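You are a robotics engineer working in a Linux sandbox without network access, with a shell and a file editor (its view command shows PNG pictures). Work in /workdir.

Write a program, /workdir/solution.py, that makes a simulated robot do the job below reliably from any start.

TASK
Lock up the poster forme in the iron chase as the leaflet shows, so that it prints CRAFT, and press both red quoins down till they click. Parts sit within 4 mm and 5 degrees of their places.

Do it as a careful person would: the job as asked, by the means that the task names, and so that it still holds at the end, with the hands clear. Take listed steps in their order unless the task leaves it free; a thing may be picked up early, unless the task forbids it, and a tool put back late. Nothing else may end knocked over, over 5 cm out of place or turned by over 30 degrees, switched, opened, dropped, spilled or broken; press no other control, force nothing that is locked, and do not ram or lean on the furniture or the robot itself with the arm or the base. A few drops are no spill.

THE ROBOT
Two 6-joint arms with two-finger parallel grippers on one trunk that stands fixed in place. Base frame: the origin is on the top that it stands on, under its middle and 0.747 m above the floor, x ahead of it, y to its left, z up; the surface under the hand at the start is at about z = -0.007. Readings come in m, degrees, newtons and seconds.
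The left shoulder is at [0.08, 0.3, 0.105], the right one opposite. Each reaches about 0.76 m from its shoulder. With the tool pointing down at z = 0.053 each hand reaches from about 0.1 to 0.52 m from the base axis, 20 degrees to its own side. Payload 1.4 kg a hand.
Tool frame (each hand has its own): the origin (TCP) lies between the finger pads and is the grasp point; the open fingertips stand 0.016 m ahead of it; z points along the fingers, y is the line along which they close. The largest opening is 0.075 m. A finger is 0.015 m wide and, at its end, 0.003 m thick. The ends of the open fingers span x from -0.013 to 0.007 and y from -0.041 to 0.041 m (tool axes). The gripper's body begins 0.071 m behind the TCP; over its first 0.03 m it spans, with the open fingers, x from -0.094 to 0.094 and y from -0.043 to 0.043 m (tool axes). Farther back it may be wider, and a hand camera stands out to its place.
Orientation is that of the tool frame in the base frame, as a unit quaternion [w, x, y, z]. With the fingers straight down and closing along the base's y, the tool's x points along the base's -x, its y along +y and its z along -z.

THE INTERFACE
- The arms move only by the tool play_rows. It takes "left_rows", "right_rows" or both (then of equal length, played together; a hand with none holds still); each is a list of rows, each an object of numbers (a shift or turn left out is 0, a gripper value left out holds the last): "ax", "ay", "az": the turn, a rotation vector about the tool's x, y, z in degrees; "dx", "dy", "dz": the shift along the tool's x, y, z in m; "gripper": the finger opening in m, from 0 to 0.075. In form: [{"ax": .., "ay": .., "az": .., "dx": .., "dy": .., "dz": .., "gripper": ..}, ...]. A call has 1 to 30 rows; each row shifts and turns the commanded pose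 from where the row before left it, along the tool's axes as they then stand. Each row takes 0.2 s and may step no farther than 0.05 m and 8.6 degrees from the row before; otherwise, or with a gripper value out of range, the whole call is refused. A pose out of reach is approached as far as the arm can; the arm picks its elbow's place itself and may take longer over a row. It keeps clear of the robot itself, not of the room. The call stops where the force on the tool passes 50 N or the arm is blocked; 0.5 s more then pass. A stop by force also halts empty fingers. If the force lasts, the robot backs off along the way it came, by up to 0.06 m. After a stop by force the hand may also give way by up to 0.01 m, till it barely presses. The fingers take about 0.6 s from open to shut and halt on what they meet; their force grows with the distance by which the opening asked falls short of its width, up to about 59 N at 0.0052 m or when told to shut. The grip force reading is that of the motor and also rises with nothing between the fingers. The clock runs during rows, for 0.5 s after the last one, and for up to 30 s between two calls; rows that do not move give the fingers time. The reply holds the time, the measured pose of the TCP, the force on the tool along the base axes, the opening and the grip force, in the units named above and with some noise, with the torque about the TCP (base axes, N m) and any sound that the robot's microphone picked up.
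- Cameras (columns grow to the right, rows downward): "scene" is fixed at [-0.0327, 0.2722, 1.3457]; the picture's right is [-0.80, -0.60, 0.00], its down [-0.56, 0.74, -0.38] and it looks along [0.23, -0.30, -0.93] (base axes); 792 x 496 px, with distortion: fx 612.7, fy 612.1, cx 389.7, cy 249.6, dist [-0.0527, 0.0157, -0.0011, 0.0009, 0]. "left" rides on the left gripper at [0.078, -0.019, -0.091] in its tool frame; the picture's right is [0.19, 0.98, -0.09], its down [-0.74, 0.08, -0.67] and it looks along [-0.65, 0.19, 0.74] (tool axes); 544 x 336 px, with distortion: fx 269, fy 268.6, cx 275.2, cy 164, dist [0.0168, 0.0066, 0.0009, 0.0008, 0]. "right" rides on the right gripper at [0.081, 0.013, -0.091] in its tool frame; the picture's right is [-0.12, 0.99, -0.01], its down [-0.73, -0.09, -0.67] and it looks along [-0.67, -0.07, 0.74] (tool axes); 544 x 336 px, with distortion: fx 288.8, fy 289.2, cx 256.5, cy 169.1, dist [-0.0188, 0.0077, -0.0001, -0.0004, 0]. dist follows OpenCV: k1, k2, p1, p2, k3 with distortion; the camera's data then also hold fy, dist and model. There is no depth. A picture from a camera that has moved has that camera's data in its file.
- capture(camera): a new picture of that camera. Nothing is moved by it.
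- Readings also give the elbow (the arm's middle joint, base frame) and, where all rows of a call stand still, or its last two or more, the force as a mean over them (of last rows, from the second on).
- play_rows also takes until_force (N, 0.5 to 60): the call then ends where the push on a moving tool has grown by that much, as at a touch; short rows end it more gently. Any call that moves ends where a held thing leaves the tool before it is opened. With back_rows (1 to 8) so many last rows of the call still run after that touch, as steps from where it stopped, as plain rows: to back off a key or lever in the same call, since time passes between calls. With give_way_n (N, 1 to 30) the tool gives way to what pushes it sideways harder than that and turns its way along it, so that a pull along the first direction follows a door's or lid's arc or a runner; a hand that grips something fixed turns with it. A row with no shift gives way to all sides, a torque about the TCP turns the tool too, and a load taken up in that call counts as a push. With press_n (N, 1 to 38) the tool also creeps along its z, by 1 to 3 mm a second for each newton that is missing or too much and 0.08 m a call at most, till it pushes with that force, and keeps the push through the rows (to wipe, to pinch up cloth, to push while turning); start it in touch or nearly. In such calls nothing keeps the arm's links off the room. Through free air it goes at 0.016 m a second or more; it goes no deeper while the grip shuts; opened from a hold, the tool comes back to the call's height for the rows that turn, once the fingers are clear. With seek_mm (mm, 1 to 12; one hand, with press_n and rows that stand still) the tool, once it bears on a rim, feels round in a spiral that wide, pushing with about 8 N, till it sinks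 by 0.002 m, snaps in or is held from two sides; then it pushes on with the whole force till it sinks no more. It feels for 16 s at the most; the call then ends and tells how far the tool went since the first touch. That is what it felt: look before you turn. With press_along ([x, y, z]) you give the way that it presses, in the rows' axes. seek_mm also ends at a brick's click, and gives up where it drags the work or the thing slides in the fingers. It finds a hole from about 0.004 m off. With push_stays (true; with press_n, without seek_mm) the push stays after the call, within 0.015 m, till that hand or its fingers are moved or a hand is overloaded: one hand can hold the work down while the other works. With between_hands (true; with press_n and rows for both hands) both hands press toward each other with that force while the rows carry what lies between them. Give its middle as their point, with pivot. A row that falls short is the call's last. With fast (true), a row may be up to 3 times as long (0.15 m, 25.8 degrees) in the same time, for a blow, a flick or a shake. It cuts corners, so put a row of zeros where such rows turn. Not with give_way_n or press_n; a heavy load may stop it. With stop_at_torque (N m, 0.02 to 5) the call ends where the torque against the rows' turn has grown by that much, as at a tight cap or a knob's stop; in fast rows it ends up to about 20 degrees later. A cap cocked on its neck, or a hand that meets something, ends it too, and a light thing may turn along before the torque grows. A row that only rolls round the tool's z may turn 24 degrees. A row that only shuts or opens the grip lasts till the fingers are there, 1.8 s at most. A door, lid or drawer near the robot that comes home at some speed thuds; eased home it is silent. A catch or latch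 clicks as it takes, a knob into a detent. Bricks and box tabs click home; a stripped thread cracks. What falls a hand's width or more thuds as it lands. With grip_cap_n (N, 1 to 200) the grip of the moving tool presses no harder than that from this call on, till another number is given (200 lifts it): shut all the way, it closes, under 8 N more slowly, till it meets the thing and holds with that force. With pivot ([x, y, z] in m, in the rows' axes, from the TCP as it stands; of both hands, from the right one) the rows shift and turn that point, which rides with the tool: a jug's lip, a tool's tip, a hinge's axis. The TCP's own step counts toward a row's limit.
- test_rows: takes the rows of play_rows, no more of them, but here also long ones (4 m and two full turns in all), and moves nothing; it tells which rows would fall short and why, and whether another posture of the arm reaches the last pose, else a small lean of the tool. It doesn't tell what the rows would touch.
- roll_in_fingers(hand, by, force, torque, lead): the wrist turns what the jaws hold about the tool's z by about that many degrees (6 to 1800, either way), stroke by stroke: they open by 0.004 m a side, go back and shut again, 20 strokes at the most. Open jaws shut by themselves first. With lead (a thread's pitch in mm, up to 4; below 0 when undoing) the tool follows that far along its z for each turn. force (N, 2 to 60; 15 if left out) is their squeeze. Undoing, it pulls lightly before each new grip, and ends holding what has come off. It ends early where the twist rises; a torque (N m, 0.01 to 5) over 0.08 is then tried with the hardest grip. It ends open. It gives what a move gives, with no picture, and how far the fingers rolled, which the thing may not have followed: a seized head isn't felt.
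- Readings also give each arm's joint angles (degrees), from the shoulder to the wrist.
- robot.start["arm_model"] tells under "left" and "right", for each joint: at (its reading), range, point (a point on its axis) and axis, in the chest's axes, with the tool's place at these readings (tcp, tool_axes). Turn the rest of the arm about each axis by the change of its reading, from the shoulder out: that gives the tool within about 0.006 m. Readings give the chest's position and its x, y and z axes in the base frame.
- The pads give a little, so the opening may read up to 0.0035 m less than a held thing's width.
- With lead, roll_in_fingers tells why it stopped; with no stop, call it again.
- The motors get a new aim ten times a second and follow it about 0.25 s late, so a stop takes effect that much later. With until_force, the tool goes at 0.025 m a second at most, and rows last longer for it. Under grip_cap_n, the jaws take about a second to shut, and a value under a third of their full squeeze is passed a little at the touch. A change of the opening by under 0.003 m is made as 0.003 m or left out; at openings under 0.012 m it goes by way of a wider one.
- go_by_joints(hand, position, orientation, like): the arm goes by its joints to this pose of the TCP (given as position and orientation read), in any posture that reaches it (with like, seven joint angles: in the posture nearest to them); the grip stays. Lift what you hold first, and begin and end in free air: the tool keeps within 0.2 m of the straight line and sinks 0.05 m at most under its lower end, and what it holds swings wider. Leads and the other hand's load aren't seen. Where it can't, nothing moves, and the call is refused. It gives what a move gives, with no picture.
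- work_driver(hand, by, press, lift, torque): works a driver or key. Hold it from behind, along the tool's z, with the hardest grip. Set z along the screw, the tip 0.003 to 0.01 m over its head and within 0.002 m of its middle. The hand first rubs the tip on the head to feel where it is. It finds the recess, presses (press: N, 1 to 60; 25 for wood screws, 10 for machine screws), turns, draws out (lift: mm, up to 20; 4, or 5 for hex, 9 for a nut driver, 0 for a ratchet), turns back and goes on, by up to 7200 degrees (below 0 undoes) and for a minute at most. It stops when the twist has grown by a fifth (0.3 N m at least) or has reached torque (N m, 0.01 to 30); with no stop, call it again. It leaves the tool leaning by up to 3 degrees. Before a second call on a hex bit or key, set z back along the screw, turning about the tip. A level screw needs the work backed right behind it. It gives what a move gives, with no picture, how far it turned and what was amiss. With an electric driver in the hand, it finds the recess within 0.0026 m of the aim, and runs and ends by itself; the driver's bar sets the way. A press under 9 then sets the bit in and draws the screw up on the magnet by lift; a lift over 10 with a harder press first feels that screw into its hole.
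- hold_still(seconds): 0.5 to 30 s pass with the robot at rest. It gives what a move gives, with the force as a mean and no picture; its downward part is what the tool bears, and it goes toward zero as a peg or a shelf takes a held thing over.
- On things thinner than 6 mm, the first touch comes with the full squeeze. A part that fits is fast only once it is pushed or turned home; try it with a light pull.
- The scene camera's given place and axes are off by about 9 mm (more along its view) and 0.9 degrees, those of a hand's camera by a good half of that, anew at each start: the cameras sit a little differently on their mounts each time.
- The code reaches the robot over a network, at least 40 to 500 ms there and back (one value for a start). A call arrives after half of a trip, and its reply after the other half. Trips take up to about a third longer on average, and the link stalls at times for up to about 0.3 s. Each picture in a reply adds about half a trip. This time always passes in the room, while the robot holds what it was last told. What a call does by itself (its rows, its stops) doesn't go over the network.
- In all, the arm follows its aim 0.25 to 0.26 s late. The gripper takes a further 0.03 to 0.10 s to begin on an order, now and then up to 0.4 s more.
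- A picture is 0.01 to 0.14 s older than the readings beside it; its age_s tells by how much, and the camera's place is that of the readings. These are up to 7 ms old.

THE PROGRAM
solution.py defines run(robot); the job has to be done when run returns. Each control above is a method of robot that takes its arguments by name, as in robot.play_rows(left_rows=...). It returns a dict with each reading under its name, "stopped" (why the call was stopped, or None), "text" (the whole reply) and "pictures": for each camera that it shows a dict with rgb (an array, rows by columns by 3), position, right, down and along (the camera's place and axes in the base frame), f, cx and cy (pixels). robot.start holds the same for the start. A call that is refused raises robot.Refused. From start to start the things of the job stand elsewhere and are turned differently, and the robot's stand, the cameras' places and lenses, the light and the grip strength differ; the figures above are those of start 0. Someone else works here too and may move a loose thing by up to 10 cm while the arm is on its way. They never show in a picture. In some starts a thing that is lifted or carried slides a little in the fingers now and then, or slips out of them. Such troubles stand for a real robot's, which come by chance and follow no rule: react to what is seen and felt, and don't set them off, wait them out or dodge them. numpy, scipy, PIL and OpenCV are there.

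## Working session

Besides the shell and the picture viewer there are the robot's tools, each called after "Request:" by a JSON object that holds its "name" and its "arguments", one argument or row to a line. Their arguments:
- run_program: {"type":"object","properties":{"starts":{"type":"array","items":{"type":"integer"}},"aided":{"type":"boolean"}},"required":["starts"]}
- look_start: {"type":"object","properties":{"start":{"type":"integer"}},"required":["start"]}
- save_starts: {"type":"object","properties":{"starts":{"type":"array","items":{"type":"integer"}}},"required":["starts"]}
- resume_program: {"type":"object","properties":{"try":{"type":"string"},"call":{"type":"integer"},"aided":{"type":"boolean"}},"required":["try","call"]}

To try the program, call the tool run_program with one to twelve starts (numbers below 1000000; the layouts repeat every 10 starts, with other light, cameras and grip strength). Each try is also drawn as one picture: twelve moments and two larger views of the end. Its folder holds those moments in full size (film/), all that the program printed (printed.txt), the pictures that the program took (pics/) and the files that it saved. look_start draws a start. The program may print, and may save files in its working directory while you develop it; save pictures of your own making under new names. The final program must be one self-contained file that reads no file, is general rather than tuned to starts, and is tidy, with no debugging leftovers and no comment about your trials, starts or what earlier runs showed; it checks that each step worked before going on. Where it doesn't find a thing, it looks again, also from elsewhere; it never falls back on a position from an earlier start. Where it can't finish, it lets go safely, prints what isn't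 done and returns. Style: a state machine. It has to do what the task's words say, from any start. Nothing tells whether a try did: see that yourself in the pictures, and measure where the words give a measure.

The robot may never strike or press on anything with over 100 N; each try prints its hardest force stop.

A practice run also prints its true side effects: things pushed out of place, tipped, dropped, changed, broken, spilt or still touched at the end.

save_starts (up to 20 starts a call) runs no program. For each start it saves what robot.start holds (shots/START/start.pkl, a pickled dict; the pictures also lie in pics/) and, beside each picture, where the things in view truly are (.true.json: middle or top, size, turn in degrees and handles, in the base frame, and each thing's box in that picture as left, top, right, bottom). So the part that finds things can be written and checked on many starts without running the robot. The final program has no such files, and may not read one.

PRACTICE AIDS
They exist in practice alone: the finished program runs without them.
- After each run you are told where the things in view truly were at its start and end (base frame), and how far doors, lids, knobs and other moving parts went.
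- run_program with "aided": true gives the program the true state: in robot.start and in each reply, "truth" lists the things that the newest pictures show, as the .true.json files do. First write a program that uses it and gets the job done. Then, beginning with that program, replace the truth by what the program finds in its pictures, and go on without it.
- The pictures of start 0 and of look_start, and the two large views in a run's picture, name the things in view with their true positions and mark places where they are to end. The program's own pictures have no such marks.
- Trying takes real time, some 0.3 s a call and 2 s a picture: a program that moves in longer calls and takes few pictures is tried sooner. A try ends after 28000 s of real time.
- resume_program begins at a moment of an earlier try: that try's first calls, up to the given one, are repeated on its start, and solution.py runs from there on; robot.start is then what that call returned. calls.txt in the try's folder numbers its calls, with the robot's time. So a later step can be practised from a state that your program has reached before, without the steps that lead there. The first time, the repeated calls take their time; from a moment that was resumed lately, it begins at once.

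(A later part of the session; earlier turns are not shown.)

```bash
cd /workdir && cat src/e_plan.py src/f_arm.py
```

```text
# ------------------------------------------------------------------ planning

def both_sides(balls):
    return np.array([(x, side * y, z, radius) for x, y, z, radius in balls for side in (1, -1)]) * MM


# Balls (x, y, z, radius) in tool axes; those of the fingers ride outward with the opening.
FINGER_BALLS = both_sides([(3, 1.3, 14, 1.5), (-7.5, 1.3, 14, 1.5), (-11, 1.6, 9.5, 1.8), (3, 2, 5, 2), (-14.5, 2, 5, 2),
                           (-18, 2.5, 0, 2.5), (-23, 3, -6, 3), (2, 3.5, -13, 3.5), (-28, 3.5, -13, 3.5),
                           (-2, 8, -35, 8), (-38, 8, -35, 8), (-5, 12, -58, 14), (-50, 12, -58, 14)])
HAND_BALLS = both_sides([(-3, 45, -75, 16), (-70, 20, -85, 25), (-14, 20, -85, 22), (-46, 0, -129, 30),
                         (72, 12, -110, 24), (36, 3, -125, 18), (-44, 0, -170, 33)])
# The balls that the robot itself keeps off its own body, roughly.
GUARD_BALLS = both_sides([(0, 42, 12, 13), (-3, 59, -61, 16), (-76, 46, -42, 26), (-70, 20, -80, 25),
                          (69, 15, -117, 19), (36, 3, -128, 18)])
MOTOR_BALLS = np.array([(52, 0, -50, 37), (0, 0, 0, 40)]) * MM
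PARK = np.radians([-30, -35, 100, 74, 90, 0])
LEVELS = np.array([.02, .03, .045, .06, .09, .12, .15, .21, TALLEST])
TIP_TO_TOOL = shift(1.6 * MM, 0, -15.3 * MM)
DETOURS = np.radians([[15, 0, 0, 0, 0, 0], [0, -22, 28, -6, 0, 0], [0, -10, 0, 0, 0, 0],
                      [0, 0, 0, 12, 0, 0], [0, 0, 0, 0, 8, 0], [0, 0, 0, 0, 0, 40]])
HOVER, RELEASE = 45 * MM, 4 * MM
Grasp = namedtuple('Grasp', 'hand approach hold width gape cost')


def centres(frames, balls):
    return np.swapaxes(frames[..., :3, :3] @ balls[:, :3].T, -1, -2) + frames[..., None, :3, 3]


def to_segment(points, a, b):
    along = np.subtract(b, a)
    t = np.clip(((points - a) * along).sum(-1) / (along * along).sum(-1), 0, 1)
    return np.linalg.norm(points - a - t[..., None] * along, axis=-1)


def shortfall(gap, wanted):
    return np.maximum(1 - gap / wanted, 0) ** 2


def body_gap(hand, q):
    """The gap between the hand and its own column and upper arm, the mast and the parked arm."""
    L = links(hand, q)
    points = np.concatenate([centres(L[..., 6, :, :], GUARD_BALLS), centres(L[..., 3, :, :], MOTOR_BALLS)], -2)
    upper = centres(L[..., 1, :, :], np.array([(.019, 0, 0), (.01, 0, .264), (0, .035, 0), (0, -.035, 0)]))
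    parked = np.vstack([SHOULDER[OTHER[hand]] * (1, 1, 0), links(OTHER[hand], PARK)[[1, 2, 3, 6], :3, 3]])
    gaps = [*(to_segment(points, a, b) - 0.085 for a, b in zip(parked, parked[1:])),
            to_segment(points, SHOULDER[hand] * (1, 1, 0), SHOULDER[hand] * (1, 1, 0.8)) - 0.045,
            to_segment(points, upper[..., 0:1, :], upper[..., 1:2, :]) - 0.042,
            to_segment(points, upper[..., 2:3, :], upper[..., 3:4, :]) - 0.036,
            to_segment(points, (-.011, 0, 0), (-.063, 0, 0.8)) - 0.026, to_segment(points, (0, 0, 0), (0, 0, .032)) - 0.044]
    return (np.min(gaps, 0) - np.r_[GUARD_BALLS[:, 3], MOTOR_BALLS[:, 3]]).min(-1)


class Planner:
    """Rates tool poses by reach and clearance, and finds grasps, free spots and paths."""

    def __init__(self, world):
        self.world, self.failures = world, []
        self.set_obstacles(np.zeros(GRID.shape[:2]))

    def set_obstacles(self, heights):
        for hand in SIDE:
            x, y, _ = np.moveaxis(apply(inv(self.world.stand(hand)), GRID), -1, 0)
            heights = np.where((x < 0.13) & (np.abs(y) < 0.44), np.minimum(heights, 0.02), heights)
        layers = [heights > below + MM for below in np.r_[0, LEVELS[:-1]]]
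        self.distances = np.dstack([(ndimage.distance_transform_edt(~layer) - ndimage.distance_transform_edt(layer))
                                    if layer.any() else np.full(layer.shape, 200) for layer in layers]).astype('f4') * CELL

    def obstacle_gap(self, points):
        beside, above = self.distances[cell_of(points)], np.float32(points[..., 2:] - LEVELS)
        outside = np.hypot(np.maximum(beside, 0), np.maximum(above, 0))
        return (outside + np.minimum(np.maximum(beside, above), 0)).min(-1)

    def thing_gap(self, points, ignore):
        world, gap = self.world, np.ones(points.shape[:-1])
        for body in world.lying():
            local = apply(inv(world.place_of(body)), points) / world.scale
            for low, high in body.shape.boxes if body not in ignore else ():
                out = np.maximum(low - local, local - high) * world.scale
                gap = np.minimum(gap, np.linalg.norm(np.maximum(out, 0), axis=-1) + np.minimum(out.max(-1), 0))
        return gap

    def strain(self, hand, poses, opening, ignore=(), load=None, room=4 * MM):
        """A cost for each tool pose: about 0 if easy, over 5 if tight, infinite if out of reach."""
        world, cost = self.world, np.full(poses.shape[:-2], np.inf)
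        true = inverse(hand, inv(world.stand(hand)) @ poses)
        read = true - world.joint_error(hand, true, 0)
        margin = np.minimum(np.minimum(true, read) - LIMITS[:, 0], LIMITS[:, 1] - np.maximum(true, read)).min(-1)
        able = margin > 2 * DEG
        poses, true, read = poses[able], true[able], read[able]
        fingers = FINGER_BALLS + np.sign(FINGER_BALLS) * (0, opening / 2, 0, 0)
        if load:
            fingers = np.vstack([fingers, np.pad(apply(load.pose, load.shape.points[::12] * world.scale), ((0, 0), (0, 1)))])
        tips, palm = centres(poses, fingers), centres(poses, HAND_BALLS)
        motors = centres(world.stand(hand) @ links(hand, true)[..., 3, :, :], MOTOR_BALLS)
        near = np.minimum(self.thing_gap(tips, ignore), self.obstacle_gap(tips) - 3 * MM) - fingers[:, 3]
        low = np.minimum(self.thing_gap(palm, ()), palm[..., 2]) - HAND_BALLS[:, 3]
        far = self.obstacle_gap(np.concatenate([palm, motors], -2)) - np.r_[HAND_BALLS[:, 3], MOTOR_BALLS[:, 3]]
        own = np.minimum(body_gap(hand, read), body_gap(hand, true) + 8 * MM)
        cost[able] = (2 * shortfall(margin[able], 12 * DEG) + 8 * shortfall(near.min(-1), room)
                      + 10 * shortfall(low.min(-1), 10 * MM) + 4 * shortfall(far.min(-1), 25 * MM)
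                      + 4 * shortfall(own, 18 * MM))
        return cost

    def visit(self, hand, poses, opening, ignore=()):
        """The cost of coming down to each pose from above."""
        return np.maximum(self.strain(hand, poses, opening, ignore),
                          self.strain(hand, shift(z=HOVER) @ poses, opening, ignore))

    def grasps(self, body):
        """The ways to take a lying body, as tool poses in its frame."""
        size = body.shape.size * self.world.scale
        deep = {'strip': 9, 'quoin': 8}.get(body.kind.split()[-1], 14)
        styles = [(deep, 18, 0), (deep, 10, 2.5), (deep / 2, 14, 5)]
        for across in (axis for axis in range(2) if size[axis] < 0.06):
            offsets = (0,) if size[1 - across] < 0.08 else (0, -0.15, 0.15, -0.3, 0.3)
            ways = itertools.product((1, -1), range(-32, 33, 8), (0, -12, 12), offsets, styles)
            for sign, pitch, roll, offset, (bite, gape, cost) in ways:
                upright = frame(rz((90 * across + 90 * sign) * DEG) @ DOWN, (0, 0, size[2]))
                half = shift(z=(bite - abs(pitch) * 0.05) / 2 * MM)
                tip = upright @ shift(offset * size[1 - across]) @ half @ frame(rx(roll * DEG)) @ half
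                hold = tip @ frame(ry(pitch * DEG)) @ TIP_TO_TOOL
                width = size[across] + bite * MM * abs(roll) * DEG
                cost += (pitch / 20) ** 2 + (offset / 0.17) ** 2 + (2.5 + 60 * size[across]) * bool(roll)
                yield Grasp(None, hold, hold, width, width + gape * MM, cost)

    def pokes(self, start, end, height, extra=0.0):
        """The ways to bring shut fingers from one frame to the next. With a height, they push a face that high along x."""
        for turn, askew, lean, pitch in itertools.product((90, -90), (0, -20, 20, -45, 45), (0, -10, 10), range(-32, 33, 8)):
            tool = frame(ry((lean - 10 * bool(height)) * DEG) @ rz((turn + askew) * DEG) @ DOWN @ ry(pitch * DEG)) @ TIP_TO_TOOL
            (x, _, z), radius = centres(tool, FINGER_BALLS).T, FINGER_BALLS[:, 3]
            tool = shift(-(x + radius)[z < height].max() if height else 0, 0, -(z - radius).min()) @ tool
            cost = (askew / 18) ** 2 + (lean / 10) ** 2 + (pitch / (20 if height else 8)) ** 2
            yield Grasp(None, start @ tool, end @ tool, 0, 0, cost + extra)

    def lookouts(self, spot, aside):
        """The tool poses from which a hand's camera sees the spot, clear of the fingers or `aside` of their load."""
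        ways = itertools.product(SIDE, range(0, 360, 15), range(0, 49, 12), (0.23, 0.28), {-aside, aside})
        for hand, yaw, pitch, distance, x in ways:
            R, mount = rz(yaw * DEG) @ DOWN @ ry(pitch * DEG), self.world.mount[hand].pose
            pose = frame(R, spot - R @ apply(mount, np.array([x, -0.2, 1]) * distance))
            yield Grasp(hand, pose, pose, 0, 0, ((pitch - 24) / 24) ** 2 + 30 * (0.28 - distance))

    def vantage(self, hand, spot, aside):
        """The posture, high above all things, in which the hand's camera has the spot that far aside of the fingers."""
        ways = itertools.product(range(-70, 71, 10), [(0, 70), (-30, 97)], range(60, 121, 10), range(-105, 106, 15))
        postures = np.radians([(turn, *fold, 74, lean, spin) for turn, fold, lean, spin in ways])
        postures = postures[body_gap(hand, postures) > 0.08]
        cameras = self.world.tool(hand, postures, 0) @ self.world.mount[hand].pose
        sight = centres(inv(cameras), spot[None])[:, 0]
        miss = np.linalg.norm(unit(sight) - unit(np.array([aside, -0.15, 1])), axis=1)
        return postures[np.argmin(miss + np.linalg.norm(sight, axis=1))]

    def ill_luck(self, hand, poses):
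        """A cost for poses like those in which something has gone wrong."""
        return sum(5.0 * (np.linalg.norm(poses[:, :2, 3] - pose[:2, 3], axis=1) < 0.04)
                   * (np.linalg.norm(poses[:, :3, :3] - pose[:3, :3], axis=(1, 2)) < 0.45)
                   for failed, pose in self.failures if failed == hand)

    def rated(self, grasps, aim, ignore=(), wide=False):
        """The grasps, for either hand, whose tool pose aim(grasp) is in reach, with that cost added."""
        groups, rated = {}, []
        for grasp in grasps:
            for hand in [grasp.hand] if grasp.hand else SIDE:
                groups.setdefault((hand, grasp.gape if wide else grasp.width), []).append(grasp)
        for (hand, opening), some in groups.items():
            poses = np.array([aim(grasp) for grasp in some])
            costs = self.visit(hand, poses, opening, ignore) + self.ill_luck(hand, poses)
            rated += [g._replace(hand=hand, cost=g.cost + c) for g, c in zip(some, costs) if c < 60]
        return sorted(rated, key=lambda grasp: grasp.cost)

    def free_spots(self, body):
        """Poses in which the body could lie on the table with room all round."""
        x, y, yaw = np.mgrid[0.13:0.47:0.025, -0.55:0.56:0.025, 0:2 * np.pi:np.pi / 8].reshape(3, -1)
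        spots = frame(rz(yaw), np.c_[x, y, 0 * x])
        half = body.shape.size * self.world.scale / 2
        outline = np.array(list(itertools.product(np.linspace(-1, 1, 3 + int(half[0] / 0.012)), (-1, 0, 1), [0.1]))) * half
        points = centres(spots, outline)
        gap = np.minimum(self.thing_gap(points, [body]), self.obstacle_gap(points) - 8 * MM).min(-1)
        return spots[gap > 12 * MM], 2 * shortfall(gap[gap > 12 * MM], 30 * MM)

    def tipped(self, body):
        """The pose of a toppled body when it stands on an edge, leaning over toward its proper face."""
        shape, scale = body.shape, self.world.scale
        middle, sense = shape.corners.mean(0) * scale, 1 if body.topples == 3 else -1
        turns = rotation(shape.long_axis, sense * np.radians(range(100)))
        heights = ((middle - shape.points * scale) @ turns[:, 2].T).max(0)
        beyond = heights[:75].argmax() + 12
        return frame(turns[beyond], (0, 0, heights[beyond])) @ shift(*-middle)

    def relays(self, body, start, firsts, seconds, goal, stance=np.eye(4)):
        """For each first grasp, the best spot to set the body down for one of the second grasps."""
        spots, costs = self.free_spots(body)
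        way = sum(np.linalg.norm(spots[:, :2, 3] - end[:2, 3], axis=1) for end in (start, goal))
        keep = np.argsort(costs + 4 * way)[:2500]
        spots, costs = spots[keep], (costs + 4 * way)[keep]
        costs = costs + np.min([g.cost + self.visit(g.hand, spots @ g.hold, g.gape, [body]) for g in seconds], 0)
        spots, costs = spots[costs < 60] @ stance, costs[costs < 60]
        for grasp in firsts if len(spots) else ():
            poses = spots @ grasp.hold
            total = grasp.cost + costs + self.visit(grasp.hand, poses, grasp.gape, [body]) + self.ill_luck(grasp.hand, poses)
            if total.min() < np.inf:
                yield grasp._replace(cost=total.min()), spots[total.argmin()]

    def paths(self, hand, start, goal, opening, load):
        """Ways between two tool poses, as lists of poses, the clearest first."""
        stand, random = self.world.stand(hand), np.random.default_rng(0)
        ends = inverse(hand, inv(stand) @ np.array([start, goal]))
        count = 3 + int(np.abs(ends[1] - ends[0]).max() / (15 * DEG))
        blend = np.array([np.interp(np.linspace(0, 3, 3 * count + 1), range(4), row) for row in np.eye(4)]).T
        straight = np.linspace(ends[0], ends[1], 4)
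        for scatter, tries in ((0, 1), (1, 250)):
            knots = np.tile(straight, (tries, 1, 1))
            size = scatter * random.uniform(0.2, 1, (tries, 1, 1))
            noise = random.normal(size=(tries, 1, 6)) + 0.6 * random.normal(size=(tries, 2, 6))
            knots[:, 1:3] += size * noise @ DETOURS
            heights = np.tile(np.linspace(start[2, 3], goal[2, 3], 4), (tries, 1))
            heights[:, 1:3] += size[:, 0] * random.uniform(0, 0.09, (tries, 1))
            poses = stand @ forward(hand, blend @ knots)
            if max(start[2, 3], goal[2, 3]) < 0.15:
                poses[..., 2, 3] = heights @ blend.T
            strain = np.minimum(self.strain(hand, poses, opening, (), load, 12 * MM), 200)
            remote = np.abs((blend @ knots)[:, :, None] - ends).max(-1) / (8 * DEG)
            excess = (strain - (np.clip(2 - remote, 0, 1) * strain[:, None, [0, -1]]).max(-1)).max(1)
            for k in np.argsort(excess + strain.mean(1) + size[:, 0, 0])[:6]:
                if excess[k] < (15 if scatter else 1):
                    yield poses[k, 1:]


# ---------------------------------------------------------------------- arms

ROW_KEYS = ('ax', 'ay', 'az', 'dx', 'dy', 'dz')
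ROW_UNITS, ROW_RESOLUTION = np.repeat([DEG, 1], 3), np.repeat([0.01 * DEG, 0.1 * MM], 3)
WIDEST = 0.075


class Setback(Exception):
    """A step did not go as planned."""


class Arm:
    """One arm, moved to true poses over the table in spite of its errors and its friction."""

    def __init__(self, robot, hand, world, planner):
        self.robot, self.hand, self.world, self.planner = robot, hand, world, planner
        self.joints, self.sway = joint_reading(robot.start, hand), np.zeros(6)
        self.lag = np.outer((-1, 1), np.radians([.25, .5, .55, .33, .33, .33]))
        self.clicks, self.goal = 0, np.eye(4)
        self.absorb(robot.start)
        self.anchor()

    @property
    def pose(self):
        return self.world.tool(self.hand, self.joints, self.sway)

    @property
    def load(self):
        return next(iter(self.world.on(self.hand)), None)

    def absorb(self, reply):
        joints = inverse(self.hand, tool_reading(reply, self.hand))
        self.sway = np.clip(self.sway + (joints - self.joints) / (0.3 * DEG), -1, 1)
        self.joints, self.opening, self.force = joints, reply[self.hand + '_opening'], reply[self.hand + '_wrist_force']
        self.clicks += any(sound in reply.get('heard', '') for sound in ('click', 'snap'))

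    def anchor(self):
        """Commands the pose that the arm is in, which ends any push and makes the command known again."""
        self.command = forward(self.hand, self.joints)
        x, y, z, w = Rotation.from_matrix(self.command[:3, :3]).as_quat().tolist()
        with contextlib.suppress(self.robot.Refused):
            self.absorb(self.robot.go_by_joints(hand=self.hand, position=self.command[:3, 3].tolist(), orientation=[w, x, y, z],
                                                like=np.insert(np.degrees(self.joints), 2, 0).tolist()))

    def timed(self, postures, pace):
        """The commanded pose after each row on a way through these joint angles, easing in and out."""
        knots = np.vstack([inverse(self.hand, self.command), postures])
        poses = forward(self.hand, knots)
        steps = np.array([step_of(T) for T in inv(poses[:-1]) @ poses[1:]])
        lengths = np.max([np.linalg.norm(steps[:, 3:], axis=1) / pace, np.linalg.norm(steps[:, :3], axis=1) / (6 * DEG),
                          np.abs(np.diff(knots, axis=0)).max(1) / (6 * DEG)], 0)
        marks = np.r_[0, np.cumsum(lengths + 1e-6)]
        count = int(np.ceil(marks[-1])) + (2 if marks[-1] > 1 else 0)
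        speeds = np.minimum(np.minimum(np.arange(1, count + 1) * 0.5, np.arange(count, 0, -1) ** 2 * 0.13), 1)
        times = np.cumsum(speeds) / speeds.sum() * marks[-1]
        return forward(self.hand, np.array([np.interp(times, marks, column) for column in knots.T]).T)

    def rows(self, poses, opening=None):
        """The rows that lead through these poses, each making up for the rounding of those before it."""
        rows, command = [], self.command
        for pose in poses:
            step = np.rint(step_of(inv(command) @ pose) / ROW_RESOLUTION) * ROW_RESOLUTION
            rows.append(dict(zip(ROW_KEYS, (step / ROW_UNITS).tolist())))
            command = command @ motion(step)
        if opening is not None and not self.load:
            rows[0]['gripper'] = float(min(opening, WIDEST))
        return rows

    def send(self, rows, **options):
        reply = self.robot.play_rows(**{self.hand + '_rows': rows}, **options)
        self.absorb(reply)
        return reply

    def play(self, rows):
        """Plays the rows, and tells whether the arm was let follow them to the end."""
        reply = self.send(rows)
        for row in rows:
            self.command = self.command @ motion([row.get(key, 0) for key in ROW_KEYS] * ROW_UNITS)
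        followed = not (reply['stopped'] or 'out of reach' in reply['text'])
        if not followed:
            self.anchor()
        if reply['stopped']:
            raise Setback(f"the {self.hand} arm stopped: {reply['stopped']}")
        return followed

    def drive(self, postures, pace=0.035, opening=None):
        """Commands these joint angles, learns how far the joints lag, and tells whether the arm moved freely."""
        before, poses = self.joints, self.timed(postures, pace)
        for k in range(0, len(poses), 29):
            if not self.play(self.rows(poses[k:k + 29], opening) + [{}]):
                return False
        trail = postures[-1] - self.joints
        if np.abs(trail).max() > 1.7 * DEG or np.linalg.norm(self.force) > 6:
            self.anchor()
            return False
        if np.linalg.norm(self.force) < 3:
            sure = (np.abs(self.joints - before) > 0.15 * DEG) & (np.abs(self.sway) > 0.5)
            side = (self.sway > 0).astype(int)[sure]
            self.lag[side, sure] += 0.15 * np.clip(trail[sure] - self.lag[side, sure], -0.4 * DEG, 0.4 * DEG)
        return True

    def readings_for(self, poses):
        """The joint readings along a way through these true poses, and each joint's sense of motion."""
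        true = inverse(self.hand, inv(self.world.stand(self.hand)) @ np.array([self.pose, *poses]))
        sway = np.array(list(itertools.accumulate(np.diff(true, axis=0) / (0.15 * DEG),
                                                  lambda a, b: np.clip(a + b, -1, 1), initial=self.sway)))
        return (true - self.world.joint_error(self.hand, true, sway))[1:], sway[1:]

    def commands_for(self, poses):
        joints, sway = self.readings_for(poses)
        return joints + self.lag.mean(0) + sway * np.diff(self.lag, axis=0) / 2

    def allows(self, way, then, opening):
        poses = self.timed(self.commands_for(way), 0.04)
        poses = [*poses[np.unique(np.linspace(0, len(poses) - 1, 30 - len(then)).round().astype(int))],
                 *forward(self.hand, self.commands_for(then))]
        return 'short' not in self.robot.test_rows(**{self.hand + '_rows': self.rows(poses, opening)})['text']

    def way_to(self, goal, opening, then=()):
        """A clear way to the goal, from which the arm can go on through `then`; None if there is none."""
        ways = self.planner.paths(self.hand, self.pose, goal, max(opening or 0, self.opening), self.load)
        return next((way for way in itertools.islice(ways, 3 if then else 7) if self.allows(way, [goal, *then], opening)), None)

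    def travel(self, goal, opening=None):
        self.goal, way = goal, self.way_to(goal, opening)
        if way is None:
            raise Setback(f'the {self.hand} arm has no clear way')
        self.drive(self.commands_for(way), 0.025 if self.load else 0.035, opening)
        if self.miss(goal) > 20 * MM:
            raise Setback(f'the {self.hand} arm did not get there')

    def miss(self, goal):
        step = step_of(inv(goal) @ self.pose)
        return np.hypot(np.linalg.norm(step[3:]), 0.06 * np.linalg.norm(step[:3]))

    def slide(self, goal, pace=0.01, within=np.inf):
        """Goes straight to the goal, then corrects until the tool is `within` reach of it."""
        start, self.goal = self.pose, goal
        step = step_of(inv(start) @ goal)
        checks = not self.drive(self.commands_for([start @ motion(step * t) for t in (0.05, 0.3, 0.6, 1)]), pace)
        for _ in range(6):
            if self.miss(goal) < within or checks > 1:
                break
            trail = inverse(self.hand, self.command) - self.joints
            fresh, error = self.commands_for([goal])[0], self.readings_for([goal])[0][0] - self.joints
            urged = np.clip(self.joints + trail + 0.8 * error, fresh - 0.4 * DEG, fresh + 0.4 * DEG)
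            checks += not self.drive([np.where(error * trail > 0, urged, fresh)], 0.002)
        if self.miss(goal) > within + 4 * MM:
            self.anchor()
            raise Setback(f'the {self.hand} hand is held up')

    def bear_down(self, forces):
        """Pushes down with one force after the other, and tells whether something clicked. Stops if the fingers skid."""
        heard, start = self.clicks, self.pose
        for force in forces:
            reply = self.send([{}] * 8, press_n=force, press_along=(-self.pose[2, :3]).tolist(), push_stays=True)
            if self.clicks > heard or reply['stopped'] or np.linalg.norm((self.pose - start)[:2, 3]) > 3.5 * MM:
                break
        self.anchor()
        return self.clicks > heard

    def touch_down(self):
        down = dict(zip(ROW_KEYS[3:], (-self.pose[2, :3] * self.pose[2, 3] / 30).tolist()))
        self.send([down] * 30, until_force=6)
        self.anchor()

    def lift(self, height=HOVER):
        self.slide(shift(z=height) @ self.pose, 0.012)

    def grip(self, opening):
        self.play([{'gripper': float(min(opening, WIDEST))}, {}, {}])

    def look(self):
        data = self.robot.capture(camera=self.hand)['pictures'][self.hand]
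        joints = inverse(self.hand, camera_reading(data) @ inv(self.world.given_mount[self.hand]))
        view = View(self.hand, joints, self.sway, self.opening, Picture(data, self.world.gains[self.hand]))
        self.world.attend(view)
        return view

    def sweep(self, postures):
        """Takes a picture in each of these high postures, and parks."""
        views = []
        for posture in postures:
            self.drive([posture], opening=0)
            views.append(self.look())
        self.drive([PARK])
        return views
```

```bash
cd /workdir && ./build.sh && python3 -c "import solution" && cat src/z_dev.py | head -110
```

```text
# ================================================================= DEV ONLY
import pickle, io, time, traceback, os
LOG = []; CALLS = [0]; JOB = []; SNAPS = []; TRUTH = {}; NOW = [0]
def L(*a): LOG.append(f'[{CALLS[0]} {NOW[0]:.0f}s] ' + ' '.join(str(x) for x in a))
def mm(v): return '(' + ' '.join(f'{x*1000:.1f}' for x in v) + ')'
def dg(v): return '<' + ' '.join(f'{x/DEG:.1f}' for x in np.atleast_1d(v)) + '>'
class Pk(pickle.Pickler):
    def persistent_id(self, o):
        if isinstance(o, type) and globals().get(o.__name__) is o and o.__name__ in ('World', 'Body', 'Grasp', 'Place', 'Job', 'Arm', 'Planner', 'State', 'Loss'): return o.__name__
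        if isinstance(o, View): return 'big'
        if isinstance(o, Shape): return 'S' + [k for k in SHAPES if SHAPES[k] is o][0]
        if isinstance(o, Spy): return 'robot'
        if isinstance(o, np.ndarray) and o.size > 80000: return 'big'
def dumps(o):
    b = io.BytesIO(); Pk(b).dump(o); return b.getvalue()
class Spy:
    def __init__(s, r): s.r = r; s.start = r.start; s.Refused = r.Refused; s.last = None; s.rec = []
    def __getattr__(s, n):
        def f(**k):
            CALLS[0] += 1
            try: r = getattr(s.r, n)(**k)
            except s.Refused as e: L('REFUSED', n, e); raise
            NOW[0] = r.get('time', NOW[0])
            if n == 'capture':
                s.last = r
                for t in r.get('truth', []): TRUTH[t['name']] = [u for u in r['truth'] if u['name'] == t['name']]
            r2 = {a: b for a, b in r.items() if a not in ('pictures', 'truth')}
            s.rec.append((CALLS[0], n, k, r2))
            extra = {a: b for a, b in r2.items() if a not in s.start and a not in ('stopped', 'text', 'stops so far') and 'joints allow' not in a and 'mean force' not in a}
            if r.get('stopped') or (extra and n != 'test_rows' and n != 'capture') or (n == 'test_rows' and 'short' in r['text']): L('  !', n, r.get('stopped'), extra)
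            if 'press_n' in k or 'until_force' in k:
                h = 'left' if 'left_rows' in k else 'right'; L('  press', k.get('press_n'), mm(r[h + '_position']), r[h + '_wrist_force'])
            return r
        return f
def wrap_method(cls, name, after=None, before=None):
    old = getattr(cls, name)
    def new(self, *a, **k):
        b = before(self, *a, **k) if before else None
        r = old(self, *a, **k)
        if after: after(self, r, b, *a, **k)
        return r
    setattr(cls, name, new)
def a_look(arm, view, b):
    d = dict(arm.robot.last['pictures'][arm.hand]); d['rgb'] = cv2.imencode('.png', d['rgb'])[1].tobytes()
    SNAPS.append(dict(call=CALLS[0], job=dumps(JOB[0]), view=tuple(view[:4]), data=d, truth=arm.robot.last.get('truth')))
    L(f'  look #{len(SNAPS)-1}', arm.hand, mm(arm.pose[:3, 3]), dg(arm.joints))
wrap_method(Arm, 'look', a_look)
def a_measure(w, m, b, view, body, *a, **k):
    if JOB[0].arm and w.in_sight(view, body) >= 0.2:
        s = step_of(inv(b) @ w.expect(view, body)[0].pose)
        L('     ', body.kind, 'held' if body.parent in SIDE else 'in' if body.parent else '', f'sup {m.support:.2f} n {m.count} mis {m.misfit:.2f} res {m.residue:.2f} d {mm(s[3:])} {dg(s[:3])}' if m else f'NONE sight {w.in_sight(view, body):.2f}')
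wrap_method(World, 'measure', a_measure, lambda w, view, body, *a, **k: w.expect(view, body)[0].pose)
def a_slide(arm, r, b, goal, pace=0, within=np.inf, *a, **k):
    L(f'  slide n={CALLS[0]-b} miss {arm.miss(goal)*1000:.1f}/{within*1000:.1f}', mm(arm.pose[:3, 3] - goal[:3, 3]), 'z', mm(goal[2:3, 3]), 'F', arm.force)
wrap_method(Arm, 'slide', a_slide, lambda *a, **k: CALLS[0])
wrap_method(Arm, 'travel', lambda arm, r, b, goal, *a, **k: L('  travel', arm.hand, mm(goal[:3, 3]), 'err', mm(arm.pose[:3, 3] - goal[:3, 3])))
wrap_method(Arm, 'grip', lambda arm, r, b, o: L('  grip', mm([o, arm.opening])))
HEIGHTS = []
wrap_method(Planner, 'set_obstacles', lambda p, r, b, h: HEIGHTS.append((len(SNAPS), h.astype('f2'))))
def true_offset(job, place):
    ch = TRUTH.get('iron chase')
    key = {'arrow': 'arrow', 'long strip': 'long furn', 'short strip': 'short furn', 'long quoin': 'long wedge', 'short quoin': 'short wedge'}.get(place.kind, f' {place.kind.lower()} letter')
    ts = [t for n in TRUTH if key in n for t in TRUTH[n]]
    if not ch or not ts: return ''
    C = frame(rz(ch[0]['yaw'] * DEG), ch[0]['centre'])
    d = [(apply(inv(C), t['centre'])[:2] - job.seat(place)[:2, 3], t) for t in ts]
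    e, t = min(d, key=lambda x: np.linalg.norm(x[0]))
    return f"true {mm(e)} {wrap(t['yaw']-ch[0]['yaw'],90):.0f} z{(t['foot_top_z'][0]-ch[0]['foot_top_z'][0])*1000:.0f} t{t['tilt']}"
def status(job, places):
    return '; '.join(f'{p.name} {mm(job.offset(job.occupant(p), p)[0])}{dg(job.offset(job.occupant(p), p)[1])} {true_offset(job, p)}' for p in places if p and job.occupant(p))
for _s in State:
    if _s != State.DONE:
        def _b(job, n=_s.name):
            if n != 'CHOOSE': L(n, job.place.name if job.place else '', f'cpu {time.process_time():.0f}')
            if n == 'PICK': L('  grasp', job.grasp.hand, f'w {job.grasp.width*1000:.1f} cost {job.grasp.cost:.1f} tilt {180-tilt_of(job.grasp.approach)/DEG:.0f}', 'at', mm(job.world.place_of(job.part)[:3, 3]), 'relay ' + mm(job.spot[:2, 3]) if job.spot is not None else '')
        def _a(job, r, b, n=_s.name):
            if n in ('SET', 'SNUG', 'PRESS'): L('  =>', status(job, [job.place]))
            if n in ('SURVEY',): L('  => scale', round(job.world.scale, 4), [(b.kind, mm(b.pose[:2, 3])) for b in job.world.on(None)])
        wrap_method(Job, _s.name.lower(), _a, _b)
def true_of(kind):
    key = {'arrow': 'arrow', 'long strip': 'long furn', 'short strip': 'short furn', 'long quoin': 'long wedge', 'short quoin': 'short wedge'}.get(kind, f' {kind.lower()} letter')
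    return ' | '.join(f"{mm(t['centre'])} yaw {t['yaw']} tilt {t['tilt']} z {mm(t['foot_top_z'])}" for n in TRUTH if key in n for t in TRUTH[n])
_ff = find_fallen
def find_fallen(world, views, kind, spot):
    f = _ff(world, views, kind, spot)
    L('FALL', kind, f and f'score {f.score:.2f} topples {f.topples} {mm(f.pose[:3, 3])} yaw {yaw_of(f.pose)/DEG:.0f} tilt {tilt_of(f.pose)/DEG:.0f}', 'TRUE', true_of(kind))
    return f
_print = print
def print(*a): L('PRINT', *a); _print(f'[{CALLS[0]}]', *a)
def make_job(spy): return Job(spy)
def go(job): job.run()
def run(robot):
    spy = Spy(robot); job = make_job(spy); JOB.append(job)
    try: go(job)
    except Exception: L(traceback.format_exc()); print(traceback.format_exc()[-250:])
    finally:
        L('END', status(job, FORME))
        _print(f'calls {CALLS[0]} looks {len(SNAPS)} t {NOW[0]:.0f} cpu {time.process_time():.0f} scale {job.world.scale:.3f} clicked {len(job.clicked)}')
        open('log.txt', 'w').write('\n'.join(LOG) + '\n')
        pickle.dump(dict(snaps=SNAPS, heights=HEIGHTS, rec=spy.rec), open('snaps.pkl', 'wb'))
```

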